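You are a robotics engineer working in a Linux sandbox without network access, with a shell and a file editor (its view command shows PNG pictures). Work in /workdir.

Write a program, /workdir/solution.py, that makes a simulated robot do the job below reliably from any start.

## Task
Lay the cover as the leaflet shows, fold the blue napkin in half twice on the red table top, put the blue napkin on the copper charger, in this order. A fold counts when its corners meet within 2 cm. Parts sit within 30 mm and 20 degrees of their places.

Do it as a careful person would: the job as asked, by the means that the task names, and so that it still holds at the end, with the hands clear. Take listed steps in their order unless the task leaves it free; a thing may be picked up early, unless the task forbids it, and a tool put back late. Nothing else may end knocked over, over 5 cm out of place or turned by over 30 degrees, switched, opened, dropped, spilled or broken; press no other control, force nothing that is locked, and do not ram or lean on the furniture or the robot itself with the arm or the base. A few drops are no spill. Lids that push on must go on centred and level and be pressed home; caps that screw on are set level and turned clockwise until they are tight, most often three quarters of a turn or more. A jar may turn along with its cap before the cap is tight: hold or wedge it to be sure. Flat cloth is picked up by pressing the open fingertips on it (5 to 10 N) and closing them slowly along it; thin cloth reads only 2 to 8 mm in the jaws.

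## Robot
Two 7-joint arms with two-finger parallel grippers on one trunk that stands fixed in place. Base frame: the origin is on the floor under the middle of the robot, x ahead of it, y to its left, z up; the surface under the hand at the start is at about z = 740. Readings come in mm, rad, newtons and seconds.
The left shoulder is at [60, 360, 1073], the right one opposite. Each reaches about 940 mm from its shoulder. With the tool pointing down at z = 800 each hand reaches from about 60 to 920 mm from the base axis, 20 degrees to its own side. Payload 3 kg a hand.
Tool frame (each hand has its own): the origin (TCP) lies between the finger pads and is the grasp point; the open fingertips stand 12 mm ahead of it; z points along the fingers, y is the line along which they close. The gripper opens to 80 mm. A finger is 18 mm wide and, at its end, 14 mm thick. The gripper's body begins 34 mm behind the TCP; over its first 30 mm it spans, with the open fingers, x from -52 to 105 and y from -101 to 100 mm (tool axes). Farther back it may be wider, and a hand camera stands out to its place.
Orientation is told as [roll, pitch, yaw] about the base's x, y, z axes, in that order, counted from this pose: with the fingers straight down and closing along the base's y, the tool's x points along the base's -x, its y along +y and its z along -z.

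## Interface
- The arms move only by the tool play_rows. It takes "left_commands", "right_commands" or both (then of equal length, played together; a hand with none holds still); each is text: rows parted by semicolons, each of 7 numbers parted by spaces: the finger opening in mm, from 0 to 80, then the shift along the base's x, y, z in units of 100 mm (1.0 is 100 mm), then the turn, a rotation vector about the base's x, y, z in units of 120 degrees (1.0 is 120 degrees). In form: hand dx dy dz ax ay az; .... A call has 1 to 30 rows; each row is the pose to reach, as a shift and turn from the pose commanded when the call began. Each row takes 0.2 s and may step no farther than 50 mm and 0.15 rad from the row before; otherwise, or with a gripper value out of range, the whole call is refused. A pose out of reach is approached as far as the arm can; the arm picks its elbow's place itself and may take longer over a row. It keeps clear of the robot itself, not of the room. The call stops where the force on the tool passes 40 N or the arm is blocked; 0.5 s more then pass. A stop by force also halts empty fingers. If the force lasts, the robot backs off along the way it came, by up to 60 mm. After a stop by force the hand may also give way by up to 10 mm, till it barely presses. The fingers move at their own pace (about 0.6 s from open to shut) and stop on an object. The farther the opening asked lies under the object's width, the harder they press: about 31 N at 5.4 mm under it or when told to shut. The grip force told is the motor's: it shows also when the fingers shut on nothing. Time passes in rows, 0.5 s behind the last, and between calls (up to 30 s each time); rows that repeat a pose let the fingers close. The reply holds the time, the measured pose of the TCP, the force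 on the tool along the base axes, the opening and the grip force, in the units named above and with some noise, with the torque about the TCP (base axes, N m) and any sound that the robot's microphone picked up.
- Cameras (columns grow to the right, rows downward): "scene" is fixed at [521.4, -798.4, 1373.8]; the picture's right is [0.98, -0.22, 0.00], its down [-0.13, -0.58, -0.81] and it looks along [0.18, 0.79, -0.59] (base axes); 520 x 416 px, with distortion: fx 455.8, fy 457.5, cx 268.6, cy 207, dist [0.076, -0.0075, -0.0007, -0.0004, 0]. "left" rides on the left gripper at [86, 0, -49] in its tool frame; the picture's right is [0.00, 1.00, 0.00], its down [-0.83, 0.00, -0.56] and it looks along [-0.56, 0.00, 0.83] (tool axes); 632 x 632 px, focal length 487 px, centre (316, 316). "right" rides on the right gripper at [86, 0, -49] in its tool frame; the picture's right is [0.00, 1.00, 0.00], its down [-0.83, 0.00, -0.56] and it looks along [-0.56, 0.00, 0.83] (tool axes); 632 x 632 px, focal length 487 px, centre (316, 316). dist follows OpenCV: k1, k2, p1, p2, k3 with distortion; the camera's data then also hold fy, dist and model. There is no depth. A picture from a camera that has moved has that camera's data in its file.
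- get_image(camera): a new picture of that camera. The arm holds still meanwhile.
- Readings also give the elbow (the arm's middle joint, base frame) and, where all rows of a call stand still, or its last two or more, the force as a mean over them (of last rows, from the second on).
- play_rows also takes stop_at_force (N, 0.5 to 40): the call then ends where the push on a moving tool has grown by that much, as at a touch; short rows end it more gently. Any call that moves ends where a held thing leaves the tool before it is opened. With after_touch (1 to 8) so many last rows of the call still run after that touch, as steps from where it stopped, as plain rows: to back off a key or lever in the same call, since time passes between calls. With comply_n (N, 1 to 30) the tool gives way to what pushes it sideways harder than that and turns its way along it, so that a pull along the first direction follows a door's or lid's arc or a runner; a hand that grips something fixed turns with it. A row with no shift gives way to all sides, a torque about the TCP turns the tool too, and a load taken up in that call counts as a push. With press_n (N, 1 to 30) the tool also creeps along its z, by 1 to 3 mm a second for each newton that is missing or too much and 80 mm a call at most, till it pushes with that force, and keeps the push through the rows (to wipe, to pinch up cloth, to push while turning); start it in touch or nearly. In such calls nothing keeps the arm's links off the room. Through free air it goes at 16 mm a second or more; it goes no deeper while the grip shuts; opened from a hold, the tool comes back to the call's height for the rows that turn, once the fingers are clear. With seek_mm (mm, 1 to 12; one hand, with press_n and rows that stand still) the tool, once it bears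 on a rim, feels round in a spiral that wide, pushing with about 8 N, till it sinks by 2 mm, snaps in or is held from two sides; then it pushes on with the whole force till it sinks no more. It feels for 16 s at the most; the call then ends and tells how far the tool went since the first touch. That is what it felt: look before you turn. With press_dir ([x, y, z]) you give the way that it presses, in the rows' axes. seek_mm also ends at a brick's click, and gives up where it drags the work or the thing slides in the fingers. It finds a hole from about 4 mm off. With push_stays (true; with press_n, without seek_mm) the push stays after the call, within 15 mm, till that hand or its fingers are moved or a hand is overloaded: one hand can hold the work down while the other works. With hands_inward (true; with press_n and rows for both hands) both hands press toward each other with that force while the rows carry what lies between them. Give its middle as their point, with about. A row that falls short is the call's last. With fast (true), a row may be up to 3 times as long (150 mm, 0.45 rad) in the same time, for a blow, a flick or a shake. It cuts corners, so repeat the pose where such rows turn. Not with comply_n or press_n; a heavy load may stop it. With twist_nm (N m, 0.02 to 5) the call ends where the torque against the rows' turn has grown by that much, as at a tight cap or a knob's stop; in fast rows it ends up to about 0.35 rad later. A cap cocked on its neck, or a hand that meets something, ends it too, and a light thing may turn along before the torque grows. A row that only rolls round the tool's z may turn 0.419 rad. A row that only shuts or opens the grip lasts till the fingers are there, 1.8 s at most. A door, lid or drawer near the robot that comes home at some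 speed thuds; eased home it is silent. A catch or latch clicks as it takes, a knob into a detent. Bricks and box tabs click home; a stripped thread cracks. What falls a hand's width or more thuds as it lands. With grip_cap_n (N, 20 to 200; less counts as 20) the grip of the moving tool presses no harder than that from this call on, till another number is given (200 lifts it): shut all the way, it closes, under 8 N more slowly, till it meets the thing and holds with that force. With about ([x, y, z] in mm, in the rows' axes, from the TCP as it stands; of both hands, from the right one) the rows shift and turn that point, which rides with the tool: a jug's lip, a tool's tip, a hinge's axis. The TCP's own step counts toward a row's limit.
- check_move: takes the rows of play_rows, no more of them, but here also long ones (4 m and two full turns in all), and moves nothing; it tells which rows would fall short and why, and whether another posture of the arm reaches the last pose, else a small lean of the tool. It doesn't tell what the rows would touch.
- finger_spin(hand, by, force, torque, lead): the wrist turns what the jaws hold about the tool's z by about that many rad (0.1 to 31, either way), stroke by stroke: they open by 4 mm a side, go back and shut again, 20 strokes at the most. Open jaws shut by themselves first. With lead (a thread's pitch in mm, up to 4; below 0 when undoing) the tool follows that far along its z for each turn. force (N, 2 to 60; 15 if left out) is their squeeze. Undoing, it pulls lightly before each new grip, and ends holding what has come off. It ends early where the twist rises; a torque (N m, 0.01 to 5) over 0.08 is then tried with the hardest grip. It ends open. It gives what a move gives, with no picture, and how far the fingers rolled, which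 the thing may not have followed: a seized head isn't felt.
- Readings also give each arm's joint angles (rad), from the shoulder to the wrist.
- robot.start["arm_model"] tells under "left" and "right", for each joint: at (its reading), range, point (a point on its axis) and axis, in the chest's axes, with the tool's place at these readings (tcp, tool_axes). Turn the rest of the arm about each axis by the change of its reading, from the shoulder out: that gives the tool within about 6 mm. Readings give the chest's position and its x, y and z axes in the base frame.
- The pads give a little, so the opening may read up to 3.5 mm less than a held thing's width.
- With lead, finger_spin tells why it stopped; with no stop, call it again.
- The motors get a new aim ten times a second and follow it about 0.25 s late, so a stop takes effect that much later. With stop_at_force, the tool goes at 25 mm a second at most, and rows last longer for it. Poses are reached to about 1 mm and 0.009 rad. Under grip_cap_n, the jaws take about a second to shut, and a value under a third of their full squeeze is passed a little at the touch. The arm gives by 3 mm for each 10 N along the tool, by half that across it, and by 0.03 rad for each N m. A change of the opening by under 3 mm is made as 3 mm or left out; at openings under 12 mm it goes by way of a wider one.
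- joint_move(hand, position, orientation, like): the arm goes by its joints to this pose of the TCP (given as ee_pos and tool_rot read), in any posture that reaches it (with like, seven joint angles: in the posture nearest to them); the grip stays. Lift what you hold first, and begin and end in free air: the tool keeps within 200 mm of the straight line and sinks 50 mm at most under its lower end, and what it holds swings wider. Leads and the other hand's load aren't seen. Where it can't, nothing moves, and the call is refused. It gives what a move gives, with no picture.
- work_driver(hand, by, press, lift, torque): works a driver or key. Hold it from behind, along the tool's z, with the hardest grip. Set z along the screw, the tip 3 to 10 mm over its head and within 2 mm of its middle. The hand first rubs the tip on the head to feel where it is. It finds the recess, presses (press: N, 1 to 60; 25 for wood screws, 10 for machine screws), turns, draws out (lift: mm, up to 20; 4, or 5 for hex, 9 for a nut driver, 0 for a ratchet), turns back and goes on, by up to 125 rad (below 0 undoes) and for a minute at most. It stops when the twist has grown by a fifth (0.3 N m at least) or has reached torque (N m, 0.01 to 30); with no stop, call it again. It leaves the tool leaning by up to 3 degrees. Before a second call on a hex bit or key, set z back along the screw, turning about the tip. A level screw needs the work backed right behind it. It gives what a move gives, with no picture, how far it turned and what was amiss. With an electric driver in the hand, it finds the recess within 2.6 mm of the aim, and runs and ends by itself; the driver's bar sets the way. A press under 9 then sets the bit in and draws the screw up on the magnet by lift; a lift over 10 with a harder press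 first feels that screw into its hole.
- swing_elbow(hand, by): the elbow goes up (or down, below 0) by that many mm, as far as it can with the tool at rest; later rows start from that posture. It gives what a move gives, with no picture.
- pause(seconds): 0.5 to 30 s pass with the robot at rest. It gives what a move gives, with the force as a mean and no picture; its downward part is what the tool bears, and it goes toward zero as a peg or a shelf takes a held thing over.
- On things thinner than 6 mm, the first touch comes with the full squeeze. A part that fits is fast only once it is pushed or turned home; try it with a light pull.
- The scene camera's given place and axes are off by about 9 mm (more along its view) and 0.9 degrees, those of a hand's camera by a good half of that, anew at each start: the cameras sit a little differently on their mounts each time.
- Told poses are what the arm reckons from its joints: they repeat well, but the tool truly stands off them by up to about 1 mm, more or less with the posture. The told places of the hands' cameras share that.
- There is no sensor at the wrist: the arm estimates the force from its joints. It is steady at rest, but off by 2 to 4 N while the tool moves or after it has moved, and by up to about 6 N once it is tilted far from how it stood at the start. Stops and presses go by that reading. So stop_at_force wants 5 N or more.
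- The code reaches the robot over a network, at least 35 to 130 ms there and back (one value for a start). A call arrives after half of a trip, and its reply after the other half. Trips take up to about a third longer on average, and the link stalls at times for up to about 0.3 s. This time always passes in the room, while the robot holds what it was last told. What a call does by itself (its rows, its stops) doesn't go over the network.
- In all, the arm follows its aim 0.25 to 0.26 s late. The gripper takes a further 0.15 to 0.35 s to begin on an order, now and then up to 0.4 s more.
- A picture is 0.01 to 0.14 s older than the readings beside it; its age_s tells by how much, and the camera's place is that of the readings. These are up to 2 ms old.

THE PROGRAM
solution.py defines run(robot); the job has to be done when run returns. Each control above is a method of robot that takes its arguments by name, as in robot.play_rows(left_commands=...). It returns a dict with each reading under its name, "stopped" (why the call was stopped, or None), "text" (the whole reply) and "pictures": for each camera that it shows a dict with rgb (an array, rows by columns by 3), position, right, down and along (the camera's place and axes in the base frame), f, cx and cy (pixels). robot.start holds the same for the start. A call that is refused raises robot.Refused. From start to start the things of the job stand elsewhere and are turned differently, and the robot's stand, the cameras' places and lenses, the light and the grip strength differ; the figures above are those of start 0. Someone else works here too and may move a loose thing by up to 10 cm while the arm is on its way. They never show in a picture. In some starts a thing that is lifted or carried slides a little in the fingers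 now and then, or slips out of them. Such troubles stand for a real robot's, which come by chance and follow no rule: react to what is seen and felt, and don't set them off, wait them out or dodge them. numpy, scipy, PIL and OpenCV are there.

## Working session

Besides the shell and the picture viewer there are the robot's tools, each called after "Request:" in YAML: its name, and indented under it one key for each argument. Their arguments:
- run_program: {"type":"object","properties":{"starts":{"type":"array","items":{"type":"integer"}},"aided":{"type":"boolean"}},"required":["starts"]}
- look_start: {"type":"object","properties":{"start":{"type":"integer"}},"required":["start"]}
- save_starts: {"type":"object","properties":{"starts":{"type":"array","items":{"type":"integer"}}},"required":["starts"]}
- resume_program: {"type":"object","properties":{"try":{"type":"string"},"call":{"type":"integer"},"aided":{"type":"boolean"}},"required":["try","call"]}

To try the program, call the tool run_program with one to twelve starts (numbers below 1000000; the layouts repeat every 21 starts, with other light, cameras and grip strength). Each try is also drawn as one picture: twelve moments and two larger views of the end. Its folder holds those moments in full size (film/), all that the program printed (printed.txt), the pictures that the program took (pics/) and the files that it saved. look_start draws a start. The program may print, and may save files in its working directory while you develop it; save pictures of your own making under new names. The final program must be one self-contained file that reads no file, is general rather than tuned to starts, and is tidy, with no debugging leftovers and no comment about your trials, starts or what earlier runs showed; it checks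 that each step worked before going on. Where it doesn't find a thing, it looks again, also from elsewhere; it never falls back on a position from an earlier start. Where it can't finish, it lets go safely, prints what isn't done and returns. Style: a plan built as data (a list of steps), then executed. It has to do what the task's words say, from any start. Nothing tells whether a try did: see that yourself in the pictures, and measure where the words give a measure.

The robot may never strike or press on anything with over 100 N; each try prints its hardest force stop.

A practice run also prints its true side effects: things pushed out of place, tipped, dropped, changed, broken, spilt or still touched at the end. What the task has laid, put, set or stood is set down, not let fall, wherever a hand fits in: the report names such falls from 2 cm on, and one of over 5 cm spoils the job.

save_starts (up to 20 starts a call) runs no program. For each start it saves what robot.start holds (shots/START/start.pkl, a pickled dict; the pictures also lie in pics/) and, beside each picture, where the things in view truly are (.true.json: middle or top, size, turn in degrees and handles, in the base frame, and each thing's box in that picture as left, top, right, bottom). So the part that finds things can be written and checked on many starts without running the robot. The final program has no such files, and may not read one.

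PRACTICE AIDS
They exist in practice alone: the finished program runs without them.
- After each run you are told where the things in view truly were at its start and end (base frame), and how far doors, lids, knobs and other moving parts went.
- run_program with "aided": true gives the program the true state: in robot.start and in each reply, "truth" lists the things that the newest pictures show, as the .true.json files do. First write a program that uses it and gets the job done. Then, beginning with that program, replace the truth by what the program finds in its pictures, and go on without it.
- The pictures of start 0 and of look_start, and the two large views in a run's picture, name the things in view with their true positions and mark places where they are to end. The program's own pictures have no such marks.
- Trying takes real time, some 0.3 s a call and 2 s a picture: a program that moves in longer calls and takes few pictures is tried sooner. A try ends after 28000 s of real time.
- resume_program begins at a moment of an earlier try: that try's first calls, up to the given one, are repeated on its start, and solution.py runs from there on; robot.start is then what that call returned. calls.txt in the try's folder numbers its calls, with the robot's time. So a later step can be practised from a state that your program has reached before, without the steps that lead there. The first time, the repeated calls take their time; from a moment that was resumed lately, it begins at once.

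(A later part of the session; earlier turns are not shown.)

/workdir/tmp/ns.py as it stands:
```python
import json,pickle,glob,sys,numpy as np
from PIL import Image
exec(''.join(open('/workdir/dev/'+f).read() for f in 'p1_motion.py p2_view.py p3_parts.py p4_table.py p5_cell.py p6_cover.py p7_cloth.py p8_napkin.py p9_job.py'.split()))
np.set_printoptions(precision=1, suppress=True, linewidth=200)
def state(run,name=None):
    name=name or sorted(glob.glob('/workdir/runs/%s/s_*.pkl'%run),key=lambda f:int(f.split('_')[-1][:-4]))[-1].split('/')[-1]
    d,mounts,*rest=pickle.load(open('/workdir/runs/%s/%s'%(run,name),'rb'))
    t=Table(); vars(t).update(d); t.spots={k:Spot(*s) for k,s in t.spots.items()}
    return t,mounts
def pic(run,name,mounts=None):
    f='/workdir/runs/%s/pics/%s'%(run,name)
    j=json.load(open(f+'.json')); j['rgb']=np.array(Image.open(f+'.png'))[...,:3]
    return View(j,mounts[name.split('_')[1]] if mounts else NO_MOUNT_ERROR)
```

Request:
run_program:
  starts: [8013,8014,8015,8016,8017,8018,8019,8020,8021,8022,8023,8024]

```text
start 8013: the program ran to its end; ended at 730 s after 356 calls; force stops 0; side effects: none; picture: runs/093_start8013/film.png
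truly, at the start (base frame, mm): dessert fork middle [841.0, 216.0, 746.0], turned -107.0 degrees; dessert spoon middle [721.0, 243.0, 747.0], turned -83.0 degrees; blue shot glass middle [703.0, 57.0, 774.0], turned -76.0 degrees; pink favour box middle [738.0, -407.0, 761.0], turned -91.0 degrees; gold tea light middle [803.0, 57.0, 755.0], turned -71.0 degrees; blue napkin middle [588.0, 220.0, 758.0], its own corners [[619.0, 304.0, 742.0], [673.0, 174.0, 741.0], [638.0, 104.0, 741.0], [505.0, 228.0, 741.0]], 29% lying open; red table top top [810.0, 0.0, 740.0], turned -90.0 degrees; cover charger top [650.0, -170.0, 745.0], turned -90.0 degrees; copper charger middle [650.0, -170.0, 747.0], turned -90.0 degrees
truly, at the end (base frame, mm): dessert fork middle [630.0, 14.0, 746.0], turned 0.0 degrees; dessert spoon middle [628.0, -362.0, 747.0], turned -1.0 degrees; blue shot glass middle [799.0, -312.0, 774.0], turned -107.0 degrees; pink favour box middle [811.0, -41.0, 761.0], turned 180.0 degrees; gold tea light middle [842.0, -168.0, 755.0], turned -101.0 degrees; blue napkin middle [650.0, -163.0, 747.0], its own corners [[549.0, -218.0, 747.0], [549.0, -215.0, 746.0], [551.0, -216.0, 751.0], [553.0, -217.0, 750.0]], 26% lying open; red table top top [810.0, 0.0, 740.0], turned -90.0 degrees; cover charger top [647.0, -168.0, 745.0], turned -89.0 degrees
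DONE []

start 8014: the program ran to its end; ended at 824 s after 397 calls; force stops 0; side effects: none; picture: runs/093_start8014/film.png
truly, at the start (base frame, mm): dessert fork middle [850.0, 287.0, 746.0], turned -96.0 degrees; dessert spoon middle [761.0, 247.0, 747.0], turned -101.0 degrees; blue shot glass middle [680.0, 106.0, 774.0], turned -60.0 degrees; pink favour box middle [670.0, -462.0, 761.0], turned -80.0 degrees; gold tea light middle [842.0, -21.0, 755.0], turned -86.0 degrees; blue napkin middle [588.0, 220.0, 758.0], its own corners [[619.0, 304.0, 742.0], [673.0, 174.0, 741.0], [638.0, 104.0, 741.0], [505.0, 228.0, 741.0]], 29% lying open; red table top top [810.0, 0.0, 740.0], turned -90.0 degrees; cover charger top [650.0, -170.0, 745.0], turned -90.0 degrees; copper charger middle [650.0, -170.0, 747.0], turned -90.0 degrees
truly, at the end (base frame, mm): dessert fork middle [631.0, 12.0, 746.0], turned -1.0 degrees; dessert spoon middle [620.0, -355.0, 747.0], turned 2.0 degrees; blue shot glass middle [797.0, -313.0, 774.0], turned -31.0 degrees; pink favour box middle [807.0, -42.0, 761.0], turned -91.0 degrees; gold tea light middle [842.0, -173.0, 755.0], turned 77.0 degrees; blue napkin middle [649.0, -165.0, 747.0], its own corners [[556.0, -230.0, 748.0], [556.0, -229.0, 747.0], [553.0, -228.0, 749.0], [560.0, -231.0, 750.0]], 26% lying open; cover charger top [650.0, -170.0, 745.0], turned -90.0 degrees
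DONE []

start 8015: the program ran to its end; ended at 825 s after 411 calls; force stops 0; side effects: none; picture: runs/093_start8015/film.png
truly, at the start (base frame, mm): dessert fork middle [823.0, 237.0, 746.0], turned -71.0 degrees; dessert spoon middle [727.0, 195.0, 747.0], turned -85.0 degrees; blue shot glass middle [734.0, 9.0, 774.0], turned -78.0 degrees; pink favour box middle [896.0, -381.0, 761.0], turned -64.0 degrees; gold tea light middle [732.0, -69.0, 755.0], turned -70.0 degrees; blue napkin middle [588.0, 120.0, 758.0], its own corners [[619.0, 204.0, 742.0], [673.0, 74.0, 741.0], [638.0, 4.0, 741.0], [505.0, 128.0, 741.0]], 29% lying open; red table top top [810.0, -100.0, 740.0], turned -90.0 degrees; cover charger top [650.0, -270.0, 745.0], turned -90.0 degrees; copper charger middle [650.0, -270.0, 747.0], turned -90.0 degrees
truly, at the end (base frame, mm): dessert fork middle [628.0, -87.0, 746.0], turned 0.0 degrees; dessert spoon middle [628.0, -460.0, 747.0], turned 0.0 degrees; blue shot glass middle [799.0, -411.0, 774.0], turned -108.0 degrees; pink favour box middle [809.0, -143.0, 761.0], turned -91.0 degrees; gold tea light middle [844.0, -271.0, 755.0], turned -130.0 degrees; blue napkin middle [656.0, -265.0, 747.0], its own corners [[736.0, -348.0, 753.0], [735.0, -344.0, 753.0], [737.0, -344.0, 748.0], [737.0, -345.0, 749.0]], 27% lying open; red table top top [810.0, -100.0, 740.0], turned -90.0 degrees; cover charger top [649.0, -270.0, 745.0], turned -90.0 degrees; copper charger middle [649.0, -270.0, 747.0], turned -90.0 degrees
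DONE ['11@717 the arms find no way to the charger']

start 8016: the program ran to its end; ended at 2087 s after 856 calls; force stops 1, the hardest at 40 N; side effects: none; picture: runs/093_start8016/film.png
truly, at the start (base frame, mm): dessert fork middle [820.0, 270.0, 746.0], turned -93.0 degrees; dessert spoon middle [899.0, 374.0, 747.0], turned -91.0 degrees; blue shot glass middle [742.0, 152.0, 774.0], turned -56.0 degrees; pink favour box middle [687.0, -308.0, 761.0], turned -95.0 degrees; gold tea light middle [821.0, 135.0, 755.0], turned -104.0 degrees; blue napkin middle [588.0, 320.0, 758.0], its own corners [[619.0, 404.0, 742.0], [673.0, 274.0, 741.0], [638.0, 204.0, 741.0], [505.0, 328.0, 741.0]], 29% lying open; red table top top [810.0, 100.0, 740.0], turned -90.0 degrees; cover charger top [650.0, -70.0, 745.0], turned -90.0 degrees; copper charger middle [650.0, -70.0, 747.0], turned -90.0 degrees
truly, at the end (base frame, mm): dessert spoon middle [630.0, -257.0, 747.0], turned 1.0 degrees; pink favour box middle [687.0, -308.0, 761.0], turned -95.0 degrees; blue napkin middle [588.0, 320.0, 758.0], its own corners [[619.0, 404.0, 742.0], [673.0, 274.0, 741.0], [638.0, 204.0, 741.0], [505.0, 328.0, 741.0]], 29% lying open
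UNDONE ['3@1387 the glass is not to be seen', '3@1723 the glass is not to be seen', '3@1943 the glass is not to be seen', '3@2086 the glass is not to be seen']

start 8017: the program ran to its end; ended at 713 s after 353 calls; force stops 0; side effects: none; picture: runs/093_start8017/film.png
truly, at the start (base frame, mm): dessert fork middle [818.0, 240.0, 746.0], turned -72.0 degrees; dessert spoon middle [730.0, 326.0, 747.0], turned -83.0 degrees; blue shot glass middle [734.0, 144.0, 774.0], turned -102.0 degrees; pink favour box middle [872.0, -389.0, 761.0], turned -56.0 degrees; gold tea light middle [762.0, 44.0, 755.0], turned -114.0 degrees; blue napkin middle [588.0, 220.0, 758.0], its own corners [[619.0, 304.0, 742.0], [673.0, 174.0, 741.0], [638.0, 104.0, 741.0], [505.0, 228.0, 741.0]], 29% lying open; red table top top [810.0, 0.0, 740.0], turned -90.0 degrees; cover charger top [650.0, -170.0, 745.0], turned -90.0 degrees; copper charger middle [650.0, -170.0, 747.0], turned -90.0 degrees
truly, at the end (base frame, mm): dessert fork middle [629.0, 14.0, 746.0], turned 0.0 degrees; dessert spoon middle [627.0, -360.0, 747.0], turned 0.0 degrees; blue shot glass middle [798.0, -311.0, 774.0], turned -130.0 degrees; pink favour box middle [807.0, -40.0, 761.0], turned 0.0 degrees; gold tea light middle [842.0, -171.0, 755.0], turned -84.0 degrees; blue napkin middle [648.0, -165.0, 747.0], its own corners [[564.0, -243.0, 748.0], [563.0, -241.0, 747.0], [561.0, -239.0, 751.0], [566.0, -240.0, 750.0]], 26% lying open; cover charger top [647.0, -169.0, 745.0], turned -89.0 degrees
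DONE []

start 8018: the program ran to its end; ended at 741 s after 359 calls; force stops 0; side effects: none; picture: runs/093_start8018/film.png
truly, at the start (base frame, mm): dessert fork middle [882.0, 181.0, 746.0], turned -104.0 degrees; dessert spoon middle [756.0, 203.0, 747.0], turned -93.0 degrees; blue shot glass middle [702.0, 33.0, 774.0], turned -123.0 degrees; pink favour box middle [801.0, -474.0, 761.0], turned -84.0 degrees; gold tea light middle [785.0, -49.0, 755.0], turned -119.0 degrees; blue napkin middle [588.0, 120.0, 758.0], its own corners [[619.0, 204.0, 742.0], [673.0, 74.0, 741.0], [638.0, 4.0, 741.0], [505.0, 128.0, 741.0]], 29% lying open; red table top top [810.0, -100.0, 740.0], turned -90.0 degrees; cover charger top [650.0, -270.0, 745.0], turned -90.0 degrees; copper charger middle [650.0, -270.0, 747.0], turned -90.0 degrees; leaflet middle [1002.0, -268.0, 873.0], turned -88.0 degrees
truly, at the end (base frame, mm): dessert fork middle [626.0, -86.0, 746.0], turned 0.0 degrees; dessert spoon middle [626.0, -460.0, 747.0], turned 0.0 degrees; blue shot glass middle [798.0, -411.0, 774.0], turned -64.0 degrees; pink favour box middle [808.0, -141.0, 761.0], turned -180.0 degrees; gold tea light middle [842.0, -271.0, 755.0], turned -134.0 degrees; blue napkin middle [643.0, -266.0, 748.0], its own corners [[559.0, -342.0, 747.0], [558.0, -340.0, 747.0], [552.0, -337.0, 751.0], [556.0, -337.0, 750.0]], 26% lying open; red table top top [810.0, -100.0, 740.0], turned -90.0 degrees; cover charger top [642.0, -269.0, 745.0], turned -89.0 degrees; copper charger middle [642.0, -269.0, 747.0], turned -89.0 degrees
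DONE []

start 8019: the program ran to its end; ended at 762 s after 379 calls; force stops 0; side effects: none; picture: runs/093_start8019/film.png
truly, at the start (base frame, mm): dessert fork middle [851.0, 291.0, 746.0], turned -96.0 degrees; dessert spoon middle [746.0, 280.0, 747.0], turned -112.0 degrees; blue shot glass middle [709.0, 79.0, 774.0], turned -62.0 degrees; pink favour box middle [845.0, -295.0, 761.0], turned -75.0 degrees; gold tea light middle [863.0, -77.0, 755.0], turned -85.0 degrees; blue napkin middle [588.0, 220.0, 758.0], its own corners [[619.0, 304.0, 742.0], [673.0, 174.0, 741.0], [638.0, 104.0, 741.0], [505.0, 228.0, 741.0]], 29% lying open; red table top top [810.0, 0.0, 740.0], turned -90.0 degrees; cover charger top [650.0, -170.0, 745.0], turned -90.0 degrees; copper charger middle [650.0, -170.0, 747.0], turned -90.0 degrees
truly, at the end (base frame, mm): dessert fork middle [628.0, 12.0, 746.0], turned 0.0 degrees; dessert spoon middle [626.0, -359.0, 747.0], turned 0.0 degrees; blue shot glass middle [797.0, -310.0, 774.0], turned -92.0 degrees; pink favour box middle [800.0, -40.0, 761.0], turned -3.0 degrees; gold tea light middle [841.0, -170.0, 755.0], turned 155.0 degrees; blue napkin middle [652.0, -165.0, 747.0], its own corners [[564.0, -239.0, 747.0], [563.0, -237.0, 747.0], [562.0, -236.0, 751.0], [566.0, -237.0, 750.0]], 26% lying open; red table top top [810.0, 0.0, 740.0], turned -90.0 degrees; cover charger top [650.0, -170.0, 745.0], turned -90.0 degrees
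DONE []

start 8020: the program ran to its end; ended at 725 s after 351 calls; force stops 0; side effects: none; picture: runs/093_start8020/film.png
truly, at the start (base frame, mm): dessert fork middle [845.0, 333.0, 746.0], turned -72.0 degrees; dessert spoon middle [725.0, 281.0, 747.0], turned -84.0 degrees; blue shot glass middle [820.0, 122.0, 774.0], turned -116.0 degrees; pink favour box middle [777.0, -384.0, 761.0], turned -53.0 degrees; gold tea light middle [701.0, 106.0, 755.0], turned -86.0 degrees; blue napkin middle [588.0, 220.0, 758.0], its own corners [[619.0, 304.0, 742.0], [673.0, 174.0, 741.0], [638.0, 104.0, 741.0], [505.0, 228.0, 741.0]], 29% lying open; red table top top [810.0, 0.0, 740.0], turned -90.0 degrees; cover charger top [650.0, -170.0, 745.0], turned -90.0 degrees; copper charger middle [650.0, -170.0, 747.0], turned -90.0 degrees
truly, at the end (base frame, mm): dessert fork middle [630.0, 14.0, 746.0], turned 0.0 degrees; dessert spoon middle [627.0, -361.0, 747.0], turned 0.0 degrees; blue shot glass middle [798.0, -311.0, 774.0], turned -177.0 degrees; pink favour box middle [807.0, -43.0, 761.0], turned -89.0 degrees; gold tea light middle [842.0, -171.0, 755.0], turned -116.0 degrees; blue napkin middle [645.0, -163.0, 747.0], its own corners [[559.0, -240.0, 747.0], [558.0, -237.0, 747.0], [559.0, -236.0, 751.0], [562.0, -236.0, 750.0]], 26% lying open; cover charger top [643.0, -167.0, 745.0], turned -88.0 degrees
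DONE []

start 8021: the program ran to its end; ended at 282 s after 131 calls; force stops 0; side effects: none; picture: runs/093_start8021/film.png
truly, at the start (base frame, mm): dessert fork middle [919.0, 310.0, 746.0], turned -71.0 degrees; dessert spoon middle [759.0, 304.0, 747.0], turned -84.0 degrees; blue shot glass middle [730.0, 100.0, 774.0], turned -95.0 degrees; pink favour box middle [806.0, -434.0, 761.0], turned -113.0 degrees; gold tea light middle [809.0, 76.0, 755.0], turned -112.0 degrees; blue napkin middle [588.0, 220.0, 758.0], its own corners [[619.0, 304.0, 742.0], [673.0, 174.0, 741.0], [638.0, 104.0, 741.0], [505.0, 228.0, 741.0]], 29% lying open; red table top top [810.0, 0.0, 740.0], turned -90.0 degrees; cover charger top [650.0, -170.0, 745.0], turned -90.0 degrees; copper charger middle [650.0, -170.0, 747.0], turned -90.0 degrees
truly, at the end (base frame, mm): dessert fork middle [956.0, 242.0, 746.0], turned -70.0 degrees; dessert spoon middle [759.0, 304.0, 747.0], turned -84.0 degrees; blue shot glass middle [730.0, 100.0, 774.0], turned -95.0 degrees; pink favour box middle [806.0, -434.0, 761.0], turned -113.0 degrees; gold tea light middle [809.0, 76.0, 755.0], turned -112.0 degrees; blue napkin middle [588.0, 220.0, 758.0], its own corners [[619.0, 304.0, 742.0], [673.0, 174.0, 741.0], [638.0, 104.0, 741.0], [505.0, 228.0, 741.0]], 29% lying open; red table top top [810.0, 0.0, 740.0], turned -90.0 degrees; cover charger top [650.0, -170.0, 745.0], turned -90.0 degrees; leaflet middle [989.0, -81.0, 873.0], turned -95.0 degrees; copper charger middle [650.0, -170.0, 747.0], turned -90.0 degrees
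UNDONE ['1@134 no way to bring the fork to its place', '1@184 no way to bring the fork to its place', '1@234 no way to bring the fork to its place', '1@282 no way to bring the fork to its place']

start 8022: the program ran to its end; ended at 822 s after 396 calls; force stops 0; side effects: none; picture: runs/093_start8022/film.png
truly, at the start (base frame, mm): dessert fork middle [831.0, 275.0, 746.0], turned -92.0 degrees; dessert spoon middle [764.0, 339.0, 747.0], turned -94.0 degrees; blue shot glass middle [736.0, 136.0, 774.0], turned -62.0 degrees; pink favour box middle [856.0, -436.0, 761.0], turned -82.0 degrees; gold tea light middle [813.0, 103.0, 755.0], turned -95.0 degrees; blue napkin middle [588.0, 220.0, 758.0], its own corners [[619.0, 304.0, 742.0], [673.0, 174.0, 741.0], [638.0, 104.0, 741.0], [505.0, 228.0, 741.0]], 29% lying open; red table top top [810.0, 0.0, 740.0], turned -90.0 degrees; cover charger top [650.0, -170.0, 745.0], turned -90.0 degrees; copper charger middle [650.0, -170.0, 747.0], turned -90.0 degrees
truly, at the end (base frame, mm): dessert fork middle [630.0, 13.0, 746.0], turned 0.0 degrees; dessert spoon middle [627.0, -360.0, 747.0], turned 0.0 degrees; blue shot glass middle [798.0, -310.0, 774.0], turned -79.0 degrees; pink favour box middle [806.0, -41.0, 761.0], turned 180.0 degrees; blue napkin middle [651.0, -166.0, 747.0], its own corners [[562.0, -237.0, 748.0], [562.0, -236.0, 747.0], [563.0, -235.0, 750.0], [565.0, -237.0, 750.0]], 26% lying open; cover charger top [650.0, -170.0, 745.0], turned -90.0 degrees
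DONE []

start 8023: the program ran to its end; ended at 649 s after 322 calls; force stops 0; side effects: none; picture: runs/093_start8023/film.png
truly, at the start (base frame, mm): dessert fork middle [843.0, 246.0, 746.0], turned -92.0 degrees; dessert spoon middle [742.0, 292.0, 747.0], turned -111.0 degrees; blue shot glass middle [712.0, 145.0, 774.0], turned -82.0 degrees; pink favour box middle [890.0, -281.0, 761.0], turned -88.0 degrees; gold tea light middle [766.0, 45.0, 755.0], turned -119.0 degrees; blue napkin middle [588.0, 220.0, 758.0], its own corners [[619.0, 304.0, 742.0], [673.0, 174.0, 741.0], [638.0, 104.0, 741.0], [505.0, 228.0, 741.0]], 29% lying open; red table top top [810.0, 0.0, 740.0], turned -90.0 degrees; cover charger top [650.0, -170.0, 745.0], turned -90.0 degrees; copper charger middle [650.0, -170.0, 747.0], turned -90.0 degrees
truly, at the end (base frame, mm): dessert fork middle [629.0, 12.0, 746.0], turned 0.0 degrees; dessert spoon middle [628.0, -362.0, 747.0], turned 0.0 degrees; blue shot glass middle [799.0, -310.0, 774.0], turned -81.0 degrees; pink favour box middle [806.0, -40.0, 761.0], turned -90.0 degrees; gold tea light middle [843.0, -170.0, 755.0], turned -149.0 degrees; blue napkin middle [651.0, -167.0, 747.0], its own corners [[565.0, -244.0, 747.0], [562.0, -238.0, 747.0], [563.0, -238.0, 751.0], [566.0, -239.0, 750.0]], 26% lying open; red table top top [810.0, 0.0, 740.0], turned -90.0 degrees; cover charger top [649.0, -170.0, 745.0], turned -90.0 degrees
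DONE []

start 8024: the program ran to its end; ended at 689 s after 348 calls; force stops 0; side effects: none; picture: runs/093_start8024/film.png
truly, at the start (base frame, mm): dessert fork middle [859.0, 298.0, 746.0], turned -75.0 degrees; dessert spoon middle [742.0, 292.0, 747.0], turned -87.0 degrees; blue shot glass middle [748.0, 29.0, 774.0], turned -87.0 degrees; pink favour box middle [903.0, -400.0, 761.0], turned -60.0 degrees; gold tea light middle [810.0, 65.0, 755.0], turned -94.0 degrees; blue napkin middle [588.0, 220.0, 758.0], its own corners [[619.0, 304.0, 742.0], [673.0, 174.0, 741.0], [638.0, 104.0, 741.0], [505.0, 228.0, 741.0]], 29% lying open; cover charger top [650.0, -170.0, 745.0], turned -90.0 degrees; copper charger middle [650.0, -170.0, 747.0], turned -90.0 degrees
truly, at the end (base frame, mm): dessert fork middle [628.0, 13.0, 746.0], turned 1.0 degrees; dessert spoon middle [627.0, -361.0, 747.0], turned 0.0 degrees; blue shot glass middle [797.0, -310.0, 774.0], turned -103.0 degrees; pink favour box middle [807.0, -40.0, 761.0], turned -90.0 degrees; gold tea light middle [842.0, -169.0, 755.0], turned 162.0 degrees; blue napkin middle [652.0, -166.0, 748.0], its own corners [[564.0, -240.0, 747.0], [564.0, -238.0, 747.0], [562.0, -237.0, 750.0], [566.0, -237.0, 750.0]], 26% lying open; red table top top [810.0, 0.0, 740.0], turned -90.0 degrees; cover charger top [650.0, -170.0, 745.0], turned -90.0 degrees
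DONE []
```

```bash
cd /workdir; cat runs/093_start8016/log.txt | cut -c1-250; echo; cat runs/093_start8021/log.txt | cut -c1-250; grep -h "can False" runs/093_*/log.txt | cut -c1-700
```

```text
== 0 look the table over  call 0 T 0
== 1 lay the fork  call 41 T 62
  79 fork left c60 [822, 269, -93]->[630, 114, 0] lift [46, 46, 76, 84, 84, 84]
== 2 lay the spoon  call 58 T 104
  120 pull spoon Spot(xy=array([901., 374.]), yaw=np.float64(-90.24043503665666)) [908, 384, 758, 0, 20, -179] [833, 383, 758, 0, 20, -179]
  146 spoon left c179 [824, 366, -65]->[630, -259, 0] lift [18, 18, 18, 48, 77, 86, 86, 41, 32, 32, 32, 32, 60]
   STOP 167.7 stopped in row 4 (left hand): the held thing left the tool; the commanded pose is now the measured one [] {'left': ([635, -186, 788, 0, -20, -8], [612, -259, 815, 0, -20, 0], [238, 97, 1150])}
moving the spoon: the left hand did not get there (stopped in row 4 (left hand): the held thing left the tool; the commanded pose is now the measured one)
  207 fork right c70 [665, -137, -1]->[630, 114, 0] lift [33, 31, 30, 32, 32]
  281 spoon right c87 [632, 117, 0]->[570, -280, -30] lift [86, 32, 32, 32, 32, 32, 32, 18]
  311 spoon right c85 [571, -276, -31]->[630, -259, 0] lift [18, 18, 18, 60]
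moving the spoon: it is not in the fingers
  331 spoon right c84 [572, -374, -30]->[630, -259, 0] lift [18, 18, 18, 18, 18, 60]
== 3 lay the glass  call 160 T 355
  363 glass right c102 [745, 153, 0]->[799, -211, 0] lift [68, 68, 18, 18, 18, 53, 53, 18]
   STOP 375.0 stopped in row 4 (right hand): the held thing left the tool; the commanded pose is now the measured one [] {'right': ([745, 154, 856, 0, -25, 45], [745, 153, 854, 0, -25, 45], [338, -199, 1132])}
moving the glass: the right hand did not get there (stopped in row 4 (right hand): the held thing left the tool; the commanded pose is now the measured one)
moving the glass: something is in the way at its place
moving the glass: something is in the way at its place
moving the glass: something is in the way at its place
moving the glass: something is in the way at its place
moving the glass: something is in the way at its place
moving the glass: something is in the way at its place
  835 glass right c207 [642, 244, 0]->[799, -211, 0] lift [46, 46, 52, 53, 53, 53, 53, 53, 53]
moving the glass: it is not in the fingers
  956 glass right c207 [642, 244, 0]->[799, -211, 0] lift [46, 46, 52, 53, 53, 53, 53, 53, 53]
moving the glass: it is not in the fingers
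  1071 glass right c207 [641, 244, 0]->[799, -211, 0] lift [46, 46, 53, 53, 53, 53, 53, 53, 53]
moving the glass: it is not in the fingers
  1186 glass right c207 [642, 244, 0]->[799, -211, 0] lift [46, 46, 53, 53, 53, 53, 53, 53, 53]
moving the glass: it is not in the fingers
lay the glass: the glass is not to be seen
== 3 lay the glass  call 554 T 1387
  1526 glass right c207 [640, 244, 0]->[799, -211, 0] lift [46, 46, 53, 53, 53, 53, 53, 53, 53]
moving the glass: it is not in the fingers
lay the glass: the glass is not to be seen
== 3 lay the glass  call 696 T 1723
lay the glass: the glass is not to be seen
== 3 lay the glass  call 792 T 1943
lay the glass: the glass is not to be seen

== 0 look the table over  call 0 T 0
== 1 lay the fork  call 39 T 55
  69 pull fork Spot(xy=array([921., 309.]), yaw=np.float64(-71.58728322594493)) [923, 319, 759, 0, 30, -183] [848, 323, 759, 0, 30, -183]
lay the fork: no way to bring the fork to its place
== 1 lay the fork  call 71 T 134
lay the fork: no way to bring the fork to its place
== 1 lay the fork  call 91 T 184
lay the fork: no way to bring the fork to its place
== 1 lay the fork  call 111 T 234
lay the fork: no way to bring the fork to its place
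   can False [[137, 319, 1388], [232, -256, 1331]] left hand would fall short: row 6, 7, 8, 9, 10, 11 (row 6: the arm would meet the other arm; short by 25.0 mm and 0.035 rad; no clear posture reaches the last pose from here; it does with the tool turned by [0.244, 0.017, 0.105] rad about the base axes)
   can False [[137, 319, 1388], [232, -256, 1331]] left hand would fall short: row 9, 10, 11, 12, 13, 17 (row 9: the arm would meet the other arm; short by 29.0 mm and 0.017 rad; no clear posture reaches the last pose from here; it does with the tool turned by [0.14, -0.175, 0.122] rad about the base axes)
   can False [[137, 319, 1388], [232, -256, 1331]] left hand would fall short: row 5, 6, 7, 8, 9, 10, 12 (row 5: the arm would meet the other arm; short by 14.0 mm and 0.017 rad; no clear posture reaches the last pose from here; it does with the tool turned by [0.244, 0.035, 0.105] rad about the base axes)
   can False [[141, 342, 1389], [248, -274, 1326]] left hand would fall short: row 9, 12, 13, 14, 15, 17 (row 9: the arm would meet the other arm; short by 12.0 mm and 0.017 rad; no clear posture reaches the last pose from here; it does with the tool turned by [0.244, 0.017, 0.105] rad about the base axes)
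   can False [[141, 343, 1389], [250, -277, 1325]] left hand would fall short: row 7, 8, 18 (row 7: the arm would meet the other arm; short by 27.0 mm and 0.035 rad; another posture of the arm reaches the last pose)
   can False [[141, 343, 1389], [250, -277, 1325]] left hand would fall short: row 7, 8, 9, 10, 11, 14 (row 7: the arm would meet the other arm; short by 13.0 mm and 0.017 rad; another posture of the arm reaches the last pose)
   can False [[141, 343, 1389], [250, -277, 1325]] left hand would fall short: row 6 (row 6: the arm would meet the other arm; short by 14.0 mm and 0.017 rad; another posture of the arm reaches the last pose)
   can False [[141, 343, 1389], [250, -277, 1325]] left hand would fall short: row 11, 12, 13, 14, 15, 16, 17, 18, 19 (row 11: the arm would meet the other arm; short by 39.0 mm and 0.035 rad; another posture of the arm reaches the last pose)
   can False [[141, 343, 1389], [250, -277, 1325]] left hand would fall short: row 7, 10, 11, 17 (row 7: the arm would meet the other arm; short by 13.0 mm and 0.017 rad; another posture of the arm reaches the last pose)
   can False [[141, 315, 1386], [215, -272, 1346]] left hand would fall short: row 5, 6, 7 (row 5: the arm would meet the other arm; short by 16.0 mm and 0.017 rad; another posture of the arm reaches the last pose)
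   can False [[141, 315, 1386], [215, -272, 1346]] left hand would fall short: row 6, 7, 8, 9 (row 6: the arm would meet the other arm; short by 36.0 mm and 0.052 rad; no clear posture reaches the last pose from here; it does with the tool turned by [0.209, 0.157, 0.017] rad about the base axes)
```

View /workdir/runs/093_start8016/film.png

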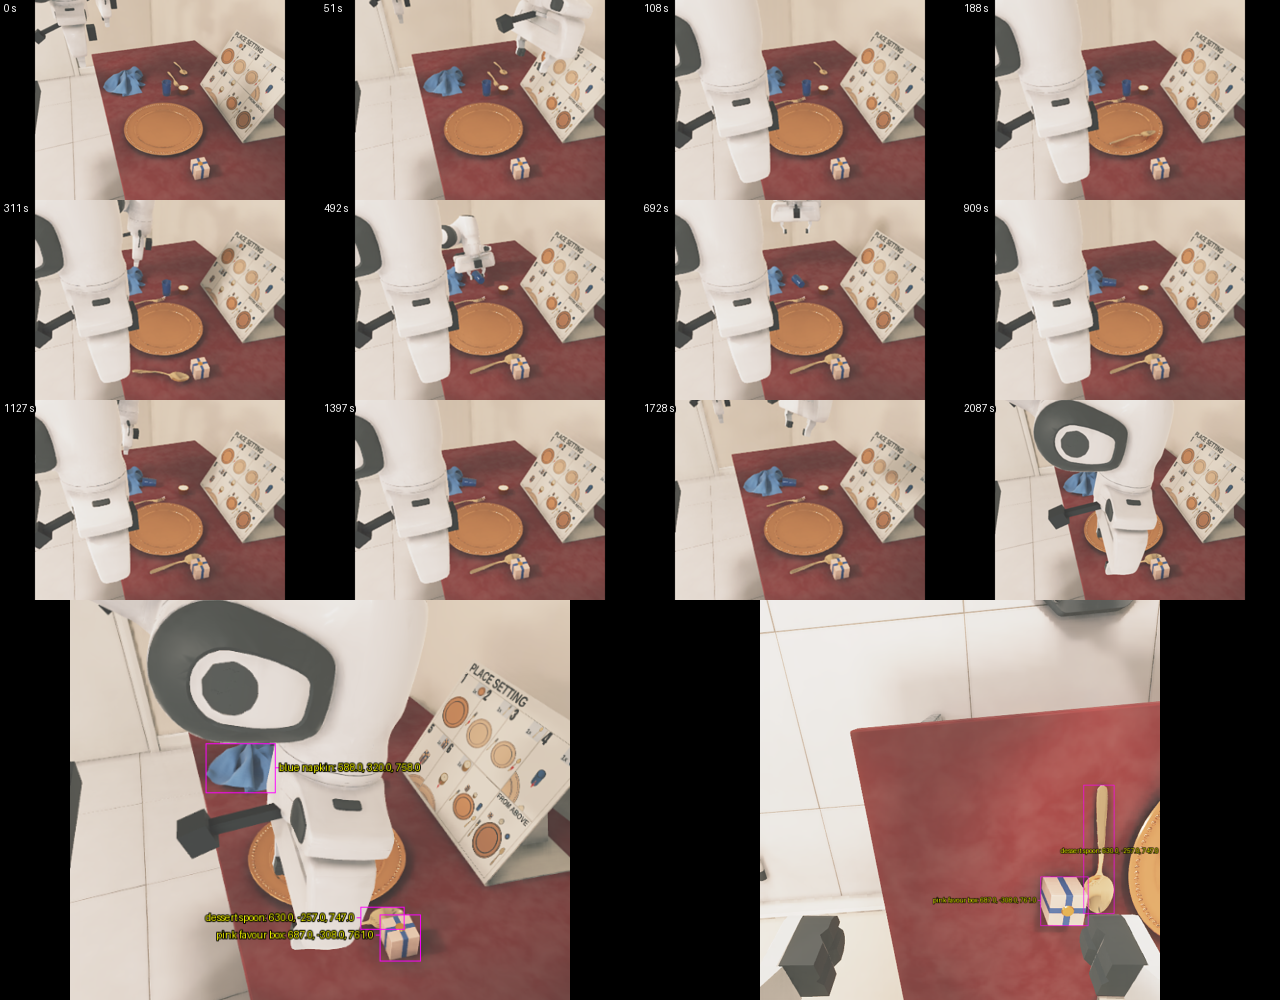

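```bash
cd /workdir; awk '$2>=360 && $2<=560' runs/093_start8016/q.txt | cut -c1-230; cat tmp/t2.py
```

```text
163 363 ([430, 430, 1050, 0, 0, 0], [-0.5, -0.5, 0.3, 2.6, 0.2, 1.0, -0.3]) ([661, 119, 947, 0, 0, 22], [0.5, 0.9, 0.3, 1.1, -0.2, 1.2, 0.4]) 
165 367 ([430, 430, 1050, 0, 0, 0], [-0.5, -0.5, 0.3, 2.6, 0.2, 1.0, -0.3]) ([745, 155, 853, 0, -25, 45], [0.4, 1.2, 0.3, 1.0, -0.4, 0.6, -0.0]) 
167 372 ([430, 430, 1050, 0, 0, 0], [-0.5, -0.5, 0.3, 2.6, 0.2, 1.0, -0.3]) ([745, 154, 788, 0, -25, 45], [0.5, 1.3, 0.3, 0.9, -0.4, 0.6, -0.0]) 
168 373 ([430, 430, 1050, 0, 0, 0], [-0.5, -0.5, 0.3, 2.6, 0.2, 1.0, -0.3]) ([745, 154, 787, 0, -25, 45], [0.5, 1.3, 0.3, 0.9, -0.4, 0.6, -0.0]) 
169 375 ([430, 430, 1050, 0, 0, 0], [-0.5, -0.5, 0.3, 2.6, 0.2, 1.0, -0.3]) ([745, 154, 856, 0, -25, 45], [0.4, 1.1, 0.3, 1.0, -0.3, 0.6, -0.0]) stopped in row 4 (right hand):
170 379 ([430, 430, 1050, 0, 0, 0], [-0.5, -0.5, 0.3, 2.6, 0.2, 1.0, -0.3]) ([744, 154, 784, 0, -25, 45], [0.5, 1.3, 0.3, 0.9, -0.3, 0.6, -0.0]) 
171 380 ([430, 430, 1050, 0, 0, 0], [-0.5, -0.5, 0.3, 2.6, 0.2, 1.0, -0.3]) ([745, 154, 784, 0, -25, 45], [0.5, 1.3, 0.3, 0.9, -0.3, 0.6, -0.0]) 
172 381 ([430, 430, 1050, 0, 0, 0], [-0.5, -0.5, 0.3, 2.6, 0.2, 1.0, -0.3]) ([744, 154, 850, 0, -25, 45], [0.4, 1.2, 0.3, 1.0, -0.3, 0.6, -0.0]) 
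173 386 ([430, 430, 1050, 0, 0, 0], [-0.5, -0.5, 0.3, 2.6, 0.2, 1.0, -0.3]) ([429, -430, 1050, 0, 0, 0], [-0.2, -0.5, 0.0, 2.6, 0.0, 1.0, -0.2]) 
174 389 ([691, 164, 1029, 0, 15, -10], [-0.1, 0.6, 0.5, 1.3, -0.2, 1.5, 0.3]) ([429, -430, 1050, 0, 0, 0], [-0.2, -0.5, 0.0, 2.6, 0.0, 1.0, -0.2]) 
176 392 ([726, 102, 1029, 0, 15, 70], [0.0, 0.6, 0.4, 1.4, 0.1, 1.2, 1.5]) ([429, -430, 1050, 0, 0, 0], [-0.2, -0.5, 0.0, 2.6, 0.0, 1.0, -0.2]) 
178 397 ([746, 208, 1029, 0, 15, -90], [-0.2, 0.7, 0.6, 1.3, -0.6, 1.4, -1.0]) ([430, -430, 1050, 0, 0, 0], [-0.2, -0.5, 0.0, 2.6, 0.0, 1.0, -0.2]) 
180 401 ([799, 145, 1029, 0, 15, -190], [-0.3, 0.8, 0.9, 1.3, -0.8, 1.1, -2.7]) ([430, -430, 1050, 0, 0, 0], [-0.2, -0.5, 0.0, 2.6, 0.0, 1.0, -0.2]) 
182 412 ([729, 240, 827, 0, -20, -82], [-0.5, 0.9, 0.7, 1.7, -0.3, 0.6, -1.2]) ([429, -430, 1050, 0, 0, 0], [-0.2, -0.5, 0.0, 2.6, 0.0, 1.0, -0.2]) 
183 416 ([729, 240, 763, 0, -20, -82], [-0.5, 1.0, 0.7, 1.7, -0.3, 0.6, -1.2]) ([430, -430, 1050, 0, 0, 0], [-0.2, -0.5, 0.0, 2.6, 0.0, 1.0, -0.2]) 
184 418 ([729, 240, 762, 0, -20, -82], [-0.5, 1.0, 0.7, 1.7, -0.3, 0.6, -1.2]) ([430, -430, 1050, 0, 0, 0], [-0.2, -0.5, 0.0, 2.6, 0.0, 1.0, -0.2]) 
185 419 ([729, 240, 844, 0, -20, -81], [-0.5, 0.8, 0.7, 1.8, -0.3, 0.7, -1.2]) ([430, -430, 1050, 0, 0, 0], [-0.2, -0.5, 0.0, 2.6, 0.0, 1.0, -0.2]) 
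186 426 ([730, 237, 869, -1, 62, -191], [-0.7, 0.9, 0.9, 2.0, -2.8, 0.5, -0.9]) ([430, -430, 1050, 0, 0, 0], [-0.2, -0.5, 0.0, 2.6, 0.0, 1.0, -0.2]) 
187 429 ([730, 240, 836, -1, 62, -191], [-1.0, 1.4, 1.2, 2.0, -2.9, 0.7, -1.5]) ([430, -430, 1050, 0, 0, 0], [-0.2, -0.5, 0.0, 2.6, 0.0, 1.0, -0.2]) fell short
188 430 ([731, 240, 832, -1, 61, -191], [-1.0, 1.4, 1.2, 2.0, -2.9, 0.7, -1.6]) ([430, -430, 1050, 0, 0, 0], [-0.2, -0.5, 0.0, 2.6, 0.0, 1.0, -0.2]) fell short
189 436 ([730, 240, 845, 0, -20, -81], [-0.9, 1.4, 1.4, 1.7, -1.2, 1.1, -0.7]) ([430, -430, 1050, 0, 0, 0], [-0.2, -0.5, 0.0, 2.6, 0.0, 1.0, -0.2]) 
190 439 ([729, 240, 785, 0, -20, -81], [-0.9, 1.5, 1.2, 1.6, -1.2, 1.0, -0.8]) ([430, -430, 1050, 0, 0, 0], [-0.2, -0.5, 0.0, 2.6, 0.0, 1.0, -0.2]) 
191 440 ([729, 241, 785, 0, -20, -81], [-0.9, 1.5, 1.2, 1.6, -1.2, 1.0, -0.8]) ([430, -430, 1050, 0, 0, 0], [-0.2, -0.5, 0.0, 2.6, 0.0, 1.0, -0.2]) 
192 441 ([729, 241, 851, 0, -20, -81], [-0.9, 1.4, 1.3, 1.7, -1.2, 1.0, -0.8]) ([430, -430, 1050, 0, 0, 0], [-0.2, -0.5, 0.0, 2.6, 0.0, 1.0, -0.2]) 
193 445 ([675, 246, 1030, 0, 15, -6], [-0.7, 0.9, 1.3, 1.5, -0.7, 1.7, 0.5]) ([430, -430, 1050, 0, 0, 0], [-0.2, -0.5, 0.0, 2.6, 0.0, 1.0, -0.2]) 
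195 448 ([714, 188, 1029, 0, 15, 74], [-0.7, 0.8, 1.2, 1.6, -0.5, 1.2, 1.8]) ([430, -430, 1050, 0, 0, 0], [-0.2, -0.5, 0.0, 2.6, 0.0, 1.0, -0.2]) 
197 453 ([725, 294, 1030, 0, 15, -86], [-0.7, 0.9, 1.4, 1.5, -1.1, 1.6, -0.8]) ([430, -430, 1050, 0, 0, 0], [-0.2, -0.5, 0.0, 2.6, 0.0, 1.0, -0.2]) 
199 457 ([783, 235, 1029, 0, 15, -186], [-0.8, 1.2, 1.5, 1.5, -1.3, 1.3, -2.5]) ([430, -430, 1050, 0, 0, 0], [-0.2, -0.5, 0.0, 2.6, 0.0, 1.0, -0.2]) 
201 468 ([731, 259, 828, 0, -20, -84], [-0.9, 1.4, 1.3, 1.7, -1.1, 1.0, -0.9]) ([430, -430, 1050, 0, 0, 0], [-0.2, -0.5, 0.0, 2.6, 0.0, 1.0, -0.2]) 
202 471 ([731, 260, 763, 0, -20, -84], [-0.9, 1.5, 1.2, 1.6, -1.2, 0.9, -0.9]) ([430, -430, 1050, 0, 0, 0], [-0.2, -0.5, 0.0, 2.6, 0.0, 1.0, -0.2]) 
203 473 ([731, 260, 763, 0, -20, -84], [-0.9, 1.5, 1.2, 1.6, -1.2, 0.9, -0.9]) ([430, -430, 1050, 0, 0, 0], [-0.2, -0.5, 0.0, 2.6, 0.0, 1.0, -0.2]) 
204 474 ([731, 260, 853, 0, -20, -84], [-0.9, 1.3, 1.3, 1.7, -1.1, 1.0, -0.9]) ([430, -430, 1050, 0, 0, 0], [-0.2, -0.5, 0.0, 2.6, 0.0, 1.0, -0.2]) 
205 480 ([729, 261, 879, 1, 62, -188], [-1.0, 1.1, 1.1, 2.0, -2.8, 0.6, -1.3]) ([430, -430, 1050, 0, 0, 0], [-0.2, -0.5, 0.0, 2.6, 0.0, 1.0, -0.2]) 
206 482 ([730, 261, 841, 1, 62, -188], [-1.1, 1.4, 1.2, 2.0, -2.9, 0.7, -1.5]) ([430, -430, 1050, 0, 0, 0], [-0.2, -0.5, 0.0, 2.6, 0.0, 1.0, -0.2]) fell short
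207 483 ([731, 261, 837, 0, 62, -188], [-1.1, 1.5, 1.2, 2.0, -2.9, 0.7, -1.6]) ([430, -430, 1050, 0, 0, 0], [-0.2, -0.5, 0.0, 2.6, 0.0, 1.0, -0.2]) fell short
208 489 ([731, 260, 854, 0, -20, -84], [-0.9, 1.4, 1.4, 1.7, -1.2, 1.1, -0.9]) ([430, -430, 1050, 0, 0, 0], [-0.2, -0.5, 0.0, 2.6, 0.0, 1.0, -0.2]) 
209 492 ([731, 260, 785, 0, -20, -85], [-0.9, 1.5, 1.2, 1.6, -1.2, 1.0, -0.9]) ([430, -430, 1050, 0, 0, 0], [-0.2, -0.5, 0.0, 2.6, 0.0, 1.0, -0.2]) 
210 494 ([731, 260, 785, 0, -20, -85], [-0.9, 1.5, 1.2, 1.6, -1.2, 1.0, -0.9]) ([430, -430, 1050, 0, 0, 0], [-0.2, -0.5, 0.0, 2.6, 0.0, 1.0, -0.2]) 
211 495 ([731, 260, 851, 0, -20, -85], [-0.9, 1.4, 1.3, 1.7, -1.1, 1.1, -0.9]) ([430, -430, 1050, 0, 0, 0], [-0.2, -0.5, 0.0, 2.6, 0.0, 1.0, -0.2]) 
212 499 ([676, 264, 1029, 0, 15, -5], [-0.7, 0.9, 1.3, 1.5, -0.7, 1.6, 0.5]) ([430, -430, 1050, 0, 0, 0], [-0.2, -0.5, 0.0, 2.6, 0.0, 1.0, -0.2]) 
214 502 ([717, 208, 1030, 0, 15, 75], [-0.7, 0.8, 1.1, 1.6, -0.5, 1.2, 1.8]) ([430, -430, 1050, 0, 0, 0], [-0.2, -0.5, 0.0, 2.6, 0.0, 1.0, -0.2]) 
216 507 ([726, 314, 1029, 0, 15, -85], [-0.8, 0.9, 1.4, 1.5, -1.1, 1.6, -0.9]) ([430, -430, 1050, 0, 0, 0], [-0.2, -0.5, 0.0, 2.6, 0.0, 1.0, -0.2]) 
218 512 ([785, 255, 1029, 0, 15, -185], [-0.8, 1.2, 1.5, 1.5, -1.3, 1.3, -2.5]) ([430, -430, 1050, 0, 0, 0], [-0.2, -0.5, 0.0, 2.6, 0.0, 1.0, -0.2]) 
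220 522 ([732, 258, 828, 0, -20, -83], [-0.9, 1.4, 1.3, 1.7, -1.1, 1.0, -0.9]) ([430, -430, 1050, 0, 0, 0], [-0.2, -0.5, 0.0, 2.6, 0.0, 1.0, -0.2]) 
221 525 ([732, 258, 762, 0, -20, -83], [-0.8, 1.5, 1.2, 1.6, -1.2, 0.9, -0.9]) ([430, -430, 1050, 0, 0, 0], [-0.2, -0.5, 0.0, 2.6, 0.0, 1.0, -0.2]) 
222 527 ([732, 258, 762, 0, -20, -83], [-0.8, 1.5, 1.2, 1.6, -1.2, 0.9, -0.9]) ([430, -430, 1050, 0, 0, 0], [-0.2, -0.5, 0.0, 2.6, 0.0, 1.0, -0.2]) 
223 529 ([732, 258, 847, 0, -20, -83], [-0.9, 1.4, 1.3, 1.7, -1.1, 1.0, -0.9]) ([430, -430, 1050, 0, 0, 0], [-0.2, -0.5, 0.0, 2.6, 0.0, 1.0, -0.2]) 
224 534 ([730, 262, 872, 1, 62, -188], [-1.0, 1.1, 1.1, 2.0, -2.8, 0.6, -1.2]) ([430, -430, 1050, 0, 0, 0], [-0.2, -0.5, 0.0, 2.6, 0.0, 1.0, -0.2]) 
225 537 ([730, 260, 836, 0, 62, -188], [-1.1, 1.5, 1.2, 2.0, -2.9, 0.7, -1.6]) ([430, -430, 1050, 0, 0, 0], [-0.2, -0.5, 0.0, 2.6, 0.0, 1.0, -0.2]) fell short
226 539 ([731, 260, 829, 0, 61, -189], [-1.2, 1.7, 1.3, 2.0, -2.9, 0.8, -1.8]) ([430, -430, 1050, 0, 0, 0], [-0.2, -0.5, 0.0, 2.6, 0.0, 1.0, -0.2]) fell short
227 544 ([732, 258, 847, 0, -20, -83], [-0.9, 1.4, 1.4, 1.7, -1.2, 1.1, -0.8]) ([430, -430, 1050, 0, 0, 0], [-0.2, -0.5, 0.0, 2.6, 0.0, 1.0, -0.2]) 
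228 548 ([732, 257, 785, 0, -20, -83], [-0.9, 1.5, 1.2, 1.6, -1.2, 1.0, -0.9]) ([430, -430, 1050, 0, 0, 0], [-0.2, -0.5, 0.0, 2.6, 0.0, 1.0, -0.2]) 
229 549 ([732, 257, 786, 0, -20, -83], [-0.9, 1.5, 1.2, 1.6, -1.2, 1.0, -0.9]) ([430, -430, 1050, 0, 0, 0], [-0.2, -0.5, 0.0, 2.6, 0.0, 1.0, -0.2]) 
230 550 ([731, 258, 851, 0, -20, -83], [-0.9, 1.4, 1.3, 1.7, -1.1, 1.1, -0.8]) ([430, -430, 1050, 0, 0, 0], [-0.2, -0.5, 0.0, 2.6, 0.0, 1.0, -0.2]) 
231 554 ([677, 263, 1030, 0, 15, -5], [-0.7, 0.9, 1.3, 1.5, -0.7, 1.6, 0.5]) ([430, -430, 1050, 0, 0, 0], [-0.2, -0.5, 0.0, 2.6, 0.0, 1.0, -0.2]) 
233 558 ([717, 205, 1029, 0, 15, 75], [-0.7, 0.8, 1.1, 1.6, -0.5, 1.2, 1.8]) ([430, -430, 1050, 0, 0, 0], [-0.2, -0.5, 0.0, 2.6, 0.0, 1.0, -0.2]) 
exec(open('/workdir/tmp/ns.py').read())
t,m=state('087_start6203')
print(t.spots, t.charger)
P=Planner(t)
goals={name: Spot(t.from_charger(*at), t.ahead) for name, at in COVER.items()}
for n in t.spots: print(n,{h:len(g) for h,g in P.picks(n,t.spots).items()})
later=list(COVER)[1:]
for away in [*zip(later), *itertools.combinations(later, 2)]:
    r=P.route('fork', goals['fork'], {n: s for n, s in t.spots.items() if n not in away})
    print(away, bool(r))
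for n in later: print(n, P.set_aside(n,goals))
S={'fork':t.spots['fork']}
maps=P.maps(S,'fork')
print({h:len(P.grasps('fork',goals['fork'],h,maps,False)) for h in HANDS})
H=maps[2]
im=np.dstack([np.clip(H*4,0,255),t.bare*100,t.cloth*255]).astype(np.uint8)
im[t.footprint(placed(PARTS['fork'].outline,goals['fork']))]+=np.uint8(90)
Image.fromarray(im[::-1,::-1][60:,100:620]).resize((1040,720),0).save('/workdir/tmp/h.png')
```

```bash
cd /workdir; ls runs/093_start8016/pics | grep png | tr '\n' ' ' | cut -c250-2000; echo; grep -n "T \|^ *[0-9]* 8[0-9][0-9]\." runs/093_start8016/calls.txt | grep get_image | tr '\n' ';'
```

```text
ght.png 044_right.png 047_right.png 051_left.png 055_right.png 059_left.png 062_left.png 073_left.png 077_right.png 081_left.png 084_left.png 093_left.png 096_left.png 106_left.png 111_right.png 115_left.png 119_right.png 121_right.png 124_right.png 135_right.png 137_right.png 140_right.png 143_left.png 145_left.png 148_left.png 150_left.png 154_right.png 156_right.png 166_right.png 170_left.png 173_right.png 180_right.png 182_right.png 184_right.png 194_right.png 196_right.png 198_right.png 201_right.png 211_left.png 213_left.png 215_left.png 217_left.png 232_left.png 234_left.png 236_left.png 238_left.png 253_left.png 255_left.png 257_left.png 259_left.png 274_left.png 276_left.png 278_left.png 280_left.png 297_right.png 299_right.png 302_left.png 304_left.png 306_left.png 308_left.png 310_left.png 324_left.png 327_left.png 329_left.png 331_left.png 345_left.png 347_left.png 349_left.png 351_left.png 364_left.png 366_left.png 368_left.png 370_left.png 373_left.png 375_left.png 377_left.png 379_left.png 381_left.png 383_left.png 385_left.png 390_right.png 399_left.png 401_left.png 403_left.png 405_left.png 407_left.png 410_right.png 414_left.png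 416_left.png 418_left.png 420_left.png 422_left.png 424_left.png 426_left.png 428_left.png 430_left.png 432_left.png 437_right.png 445_left.png 447_left.png 449_left.png 451_left.png 453_left.png 457_right.png 460_left.png 462_left.png 464_left.png 466_left.png 468_left.png 470_left.png 472_left.png 474_left.png 477_left.png 479_left.png 483_right.png 491_left.png 493_left.png 495_left.png 497_left.png 500_left.png 503_right.png 506_left.png 508_left.png 510_left.png 512_left.png 514_left.png 516_left.png 518_left.png 520_left.png 522_left.png 524_left.png 529_right.png 538_left.

320:320 801.2 s get_image;322:322 804.9 s get_image;324:324 815.9 s get_image;326:326 818.5 s get_image;328:328 821.7 s get_image;330:330 825.1 s get_image;332:332 828.2 s get_image;334:334 831.9 s get_image;336:336 835.1 s get_image;341:341 853.7 s get_image;349:349 871.9 s get_image;351:351 875.7 s get_image;353:353 881.0 s get_image;355:355 884.7 s get_image;357:357 896.1 s get_image;
```

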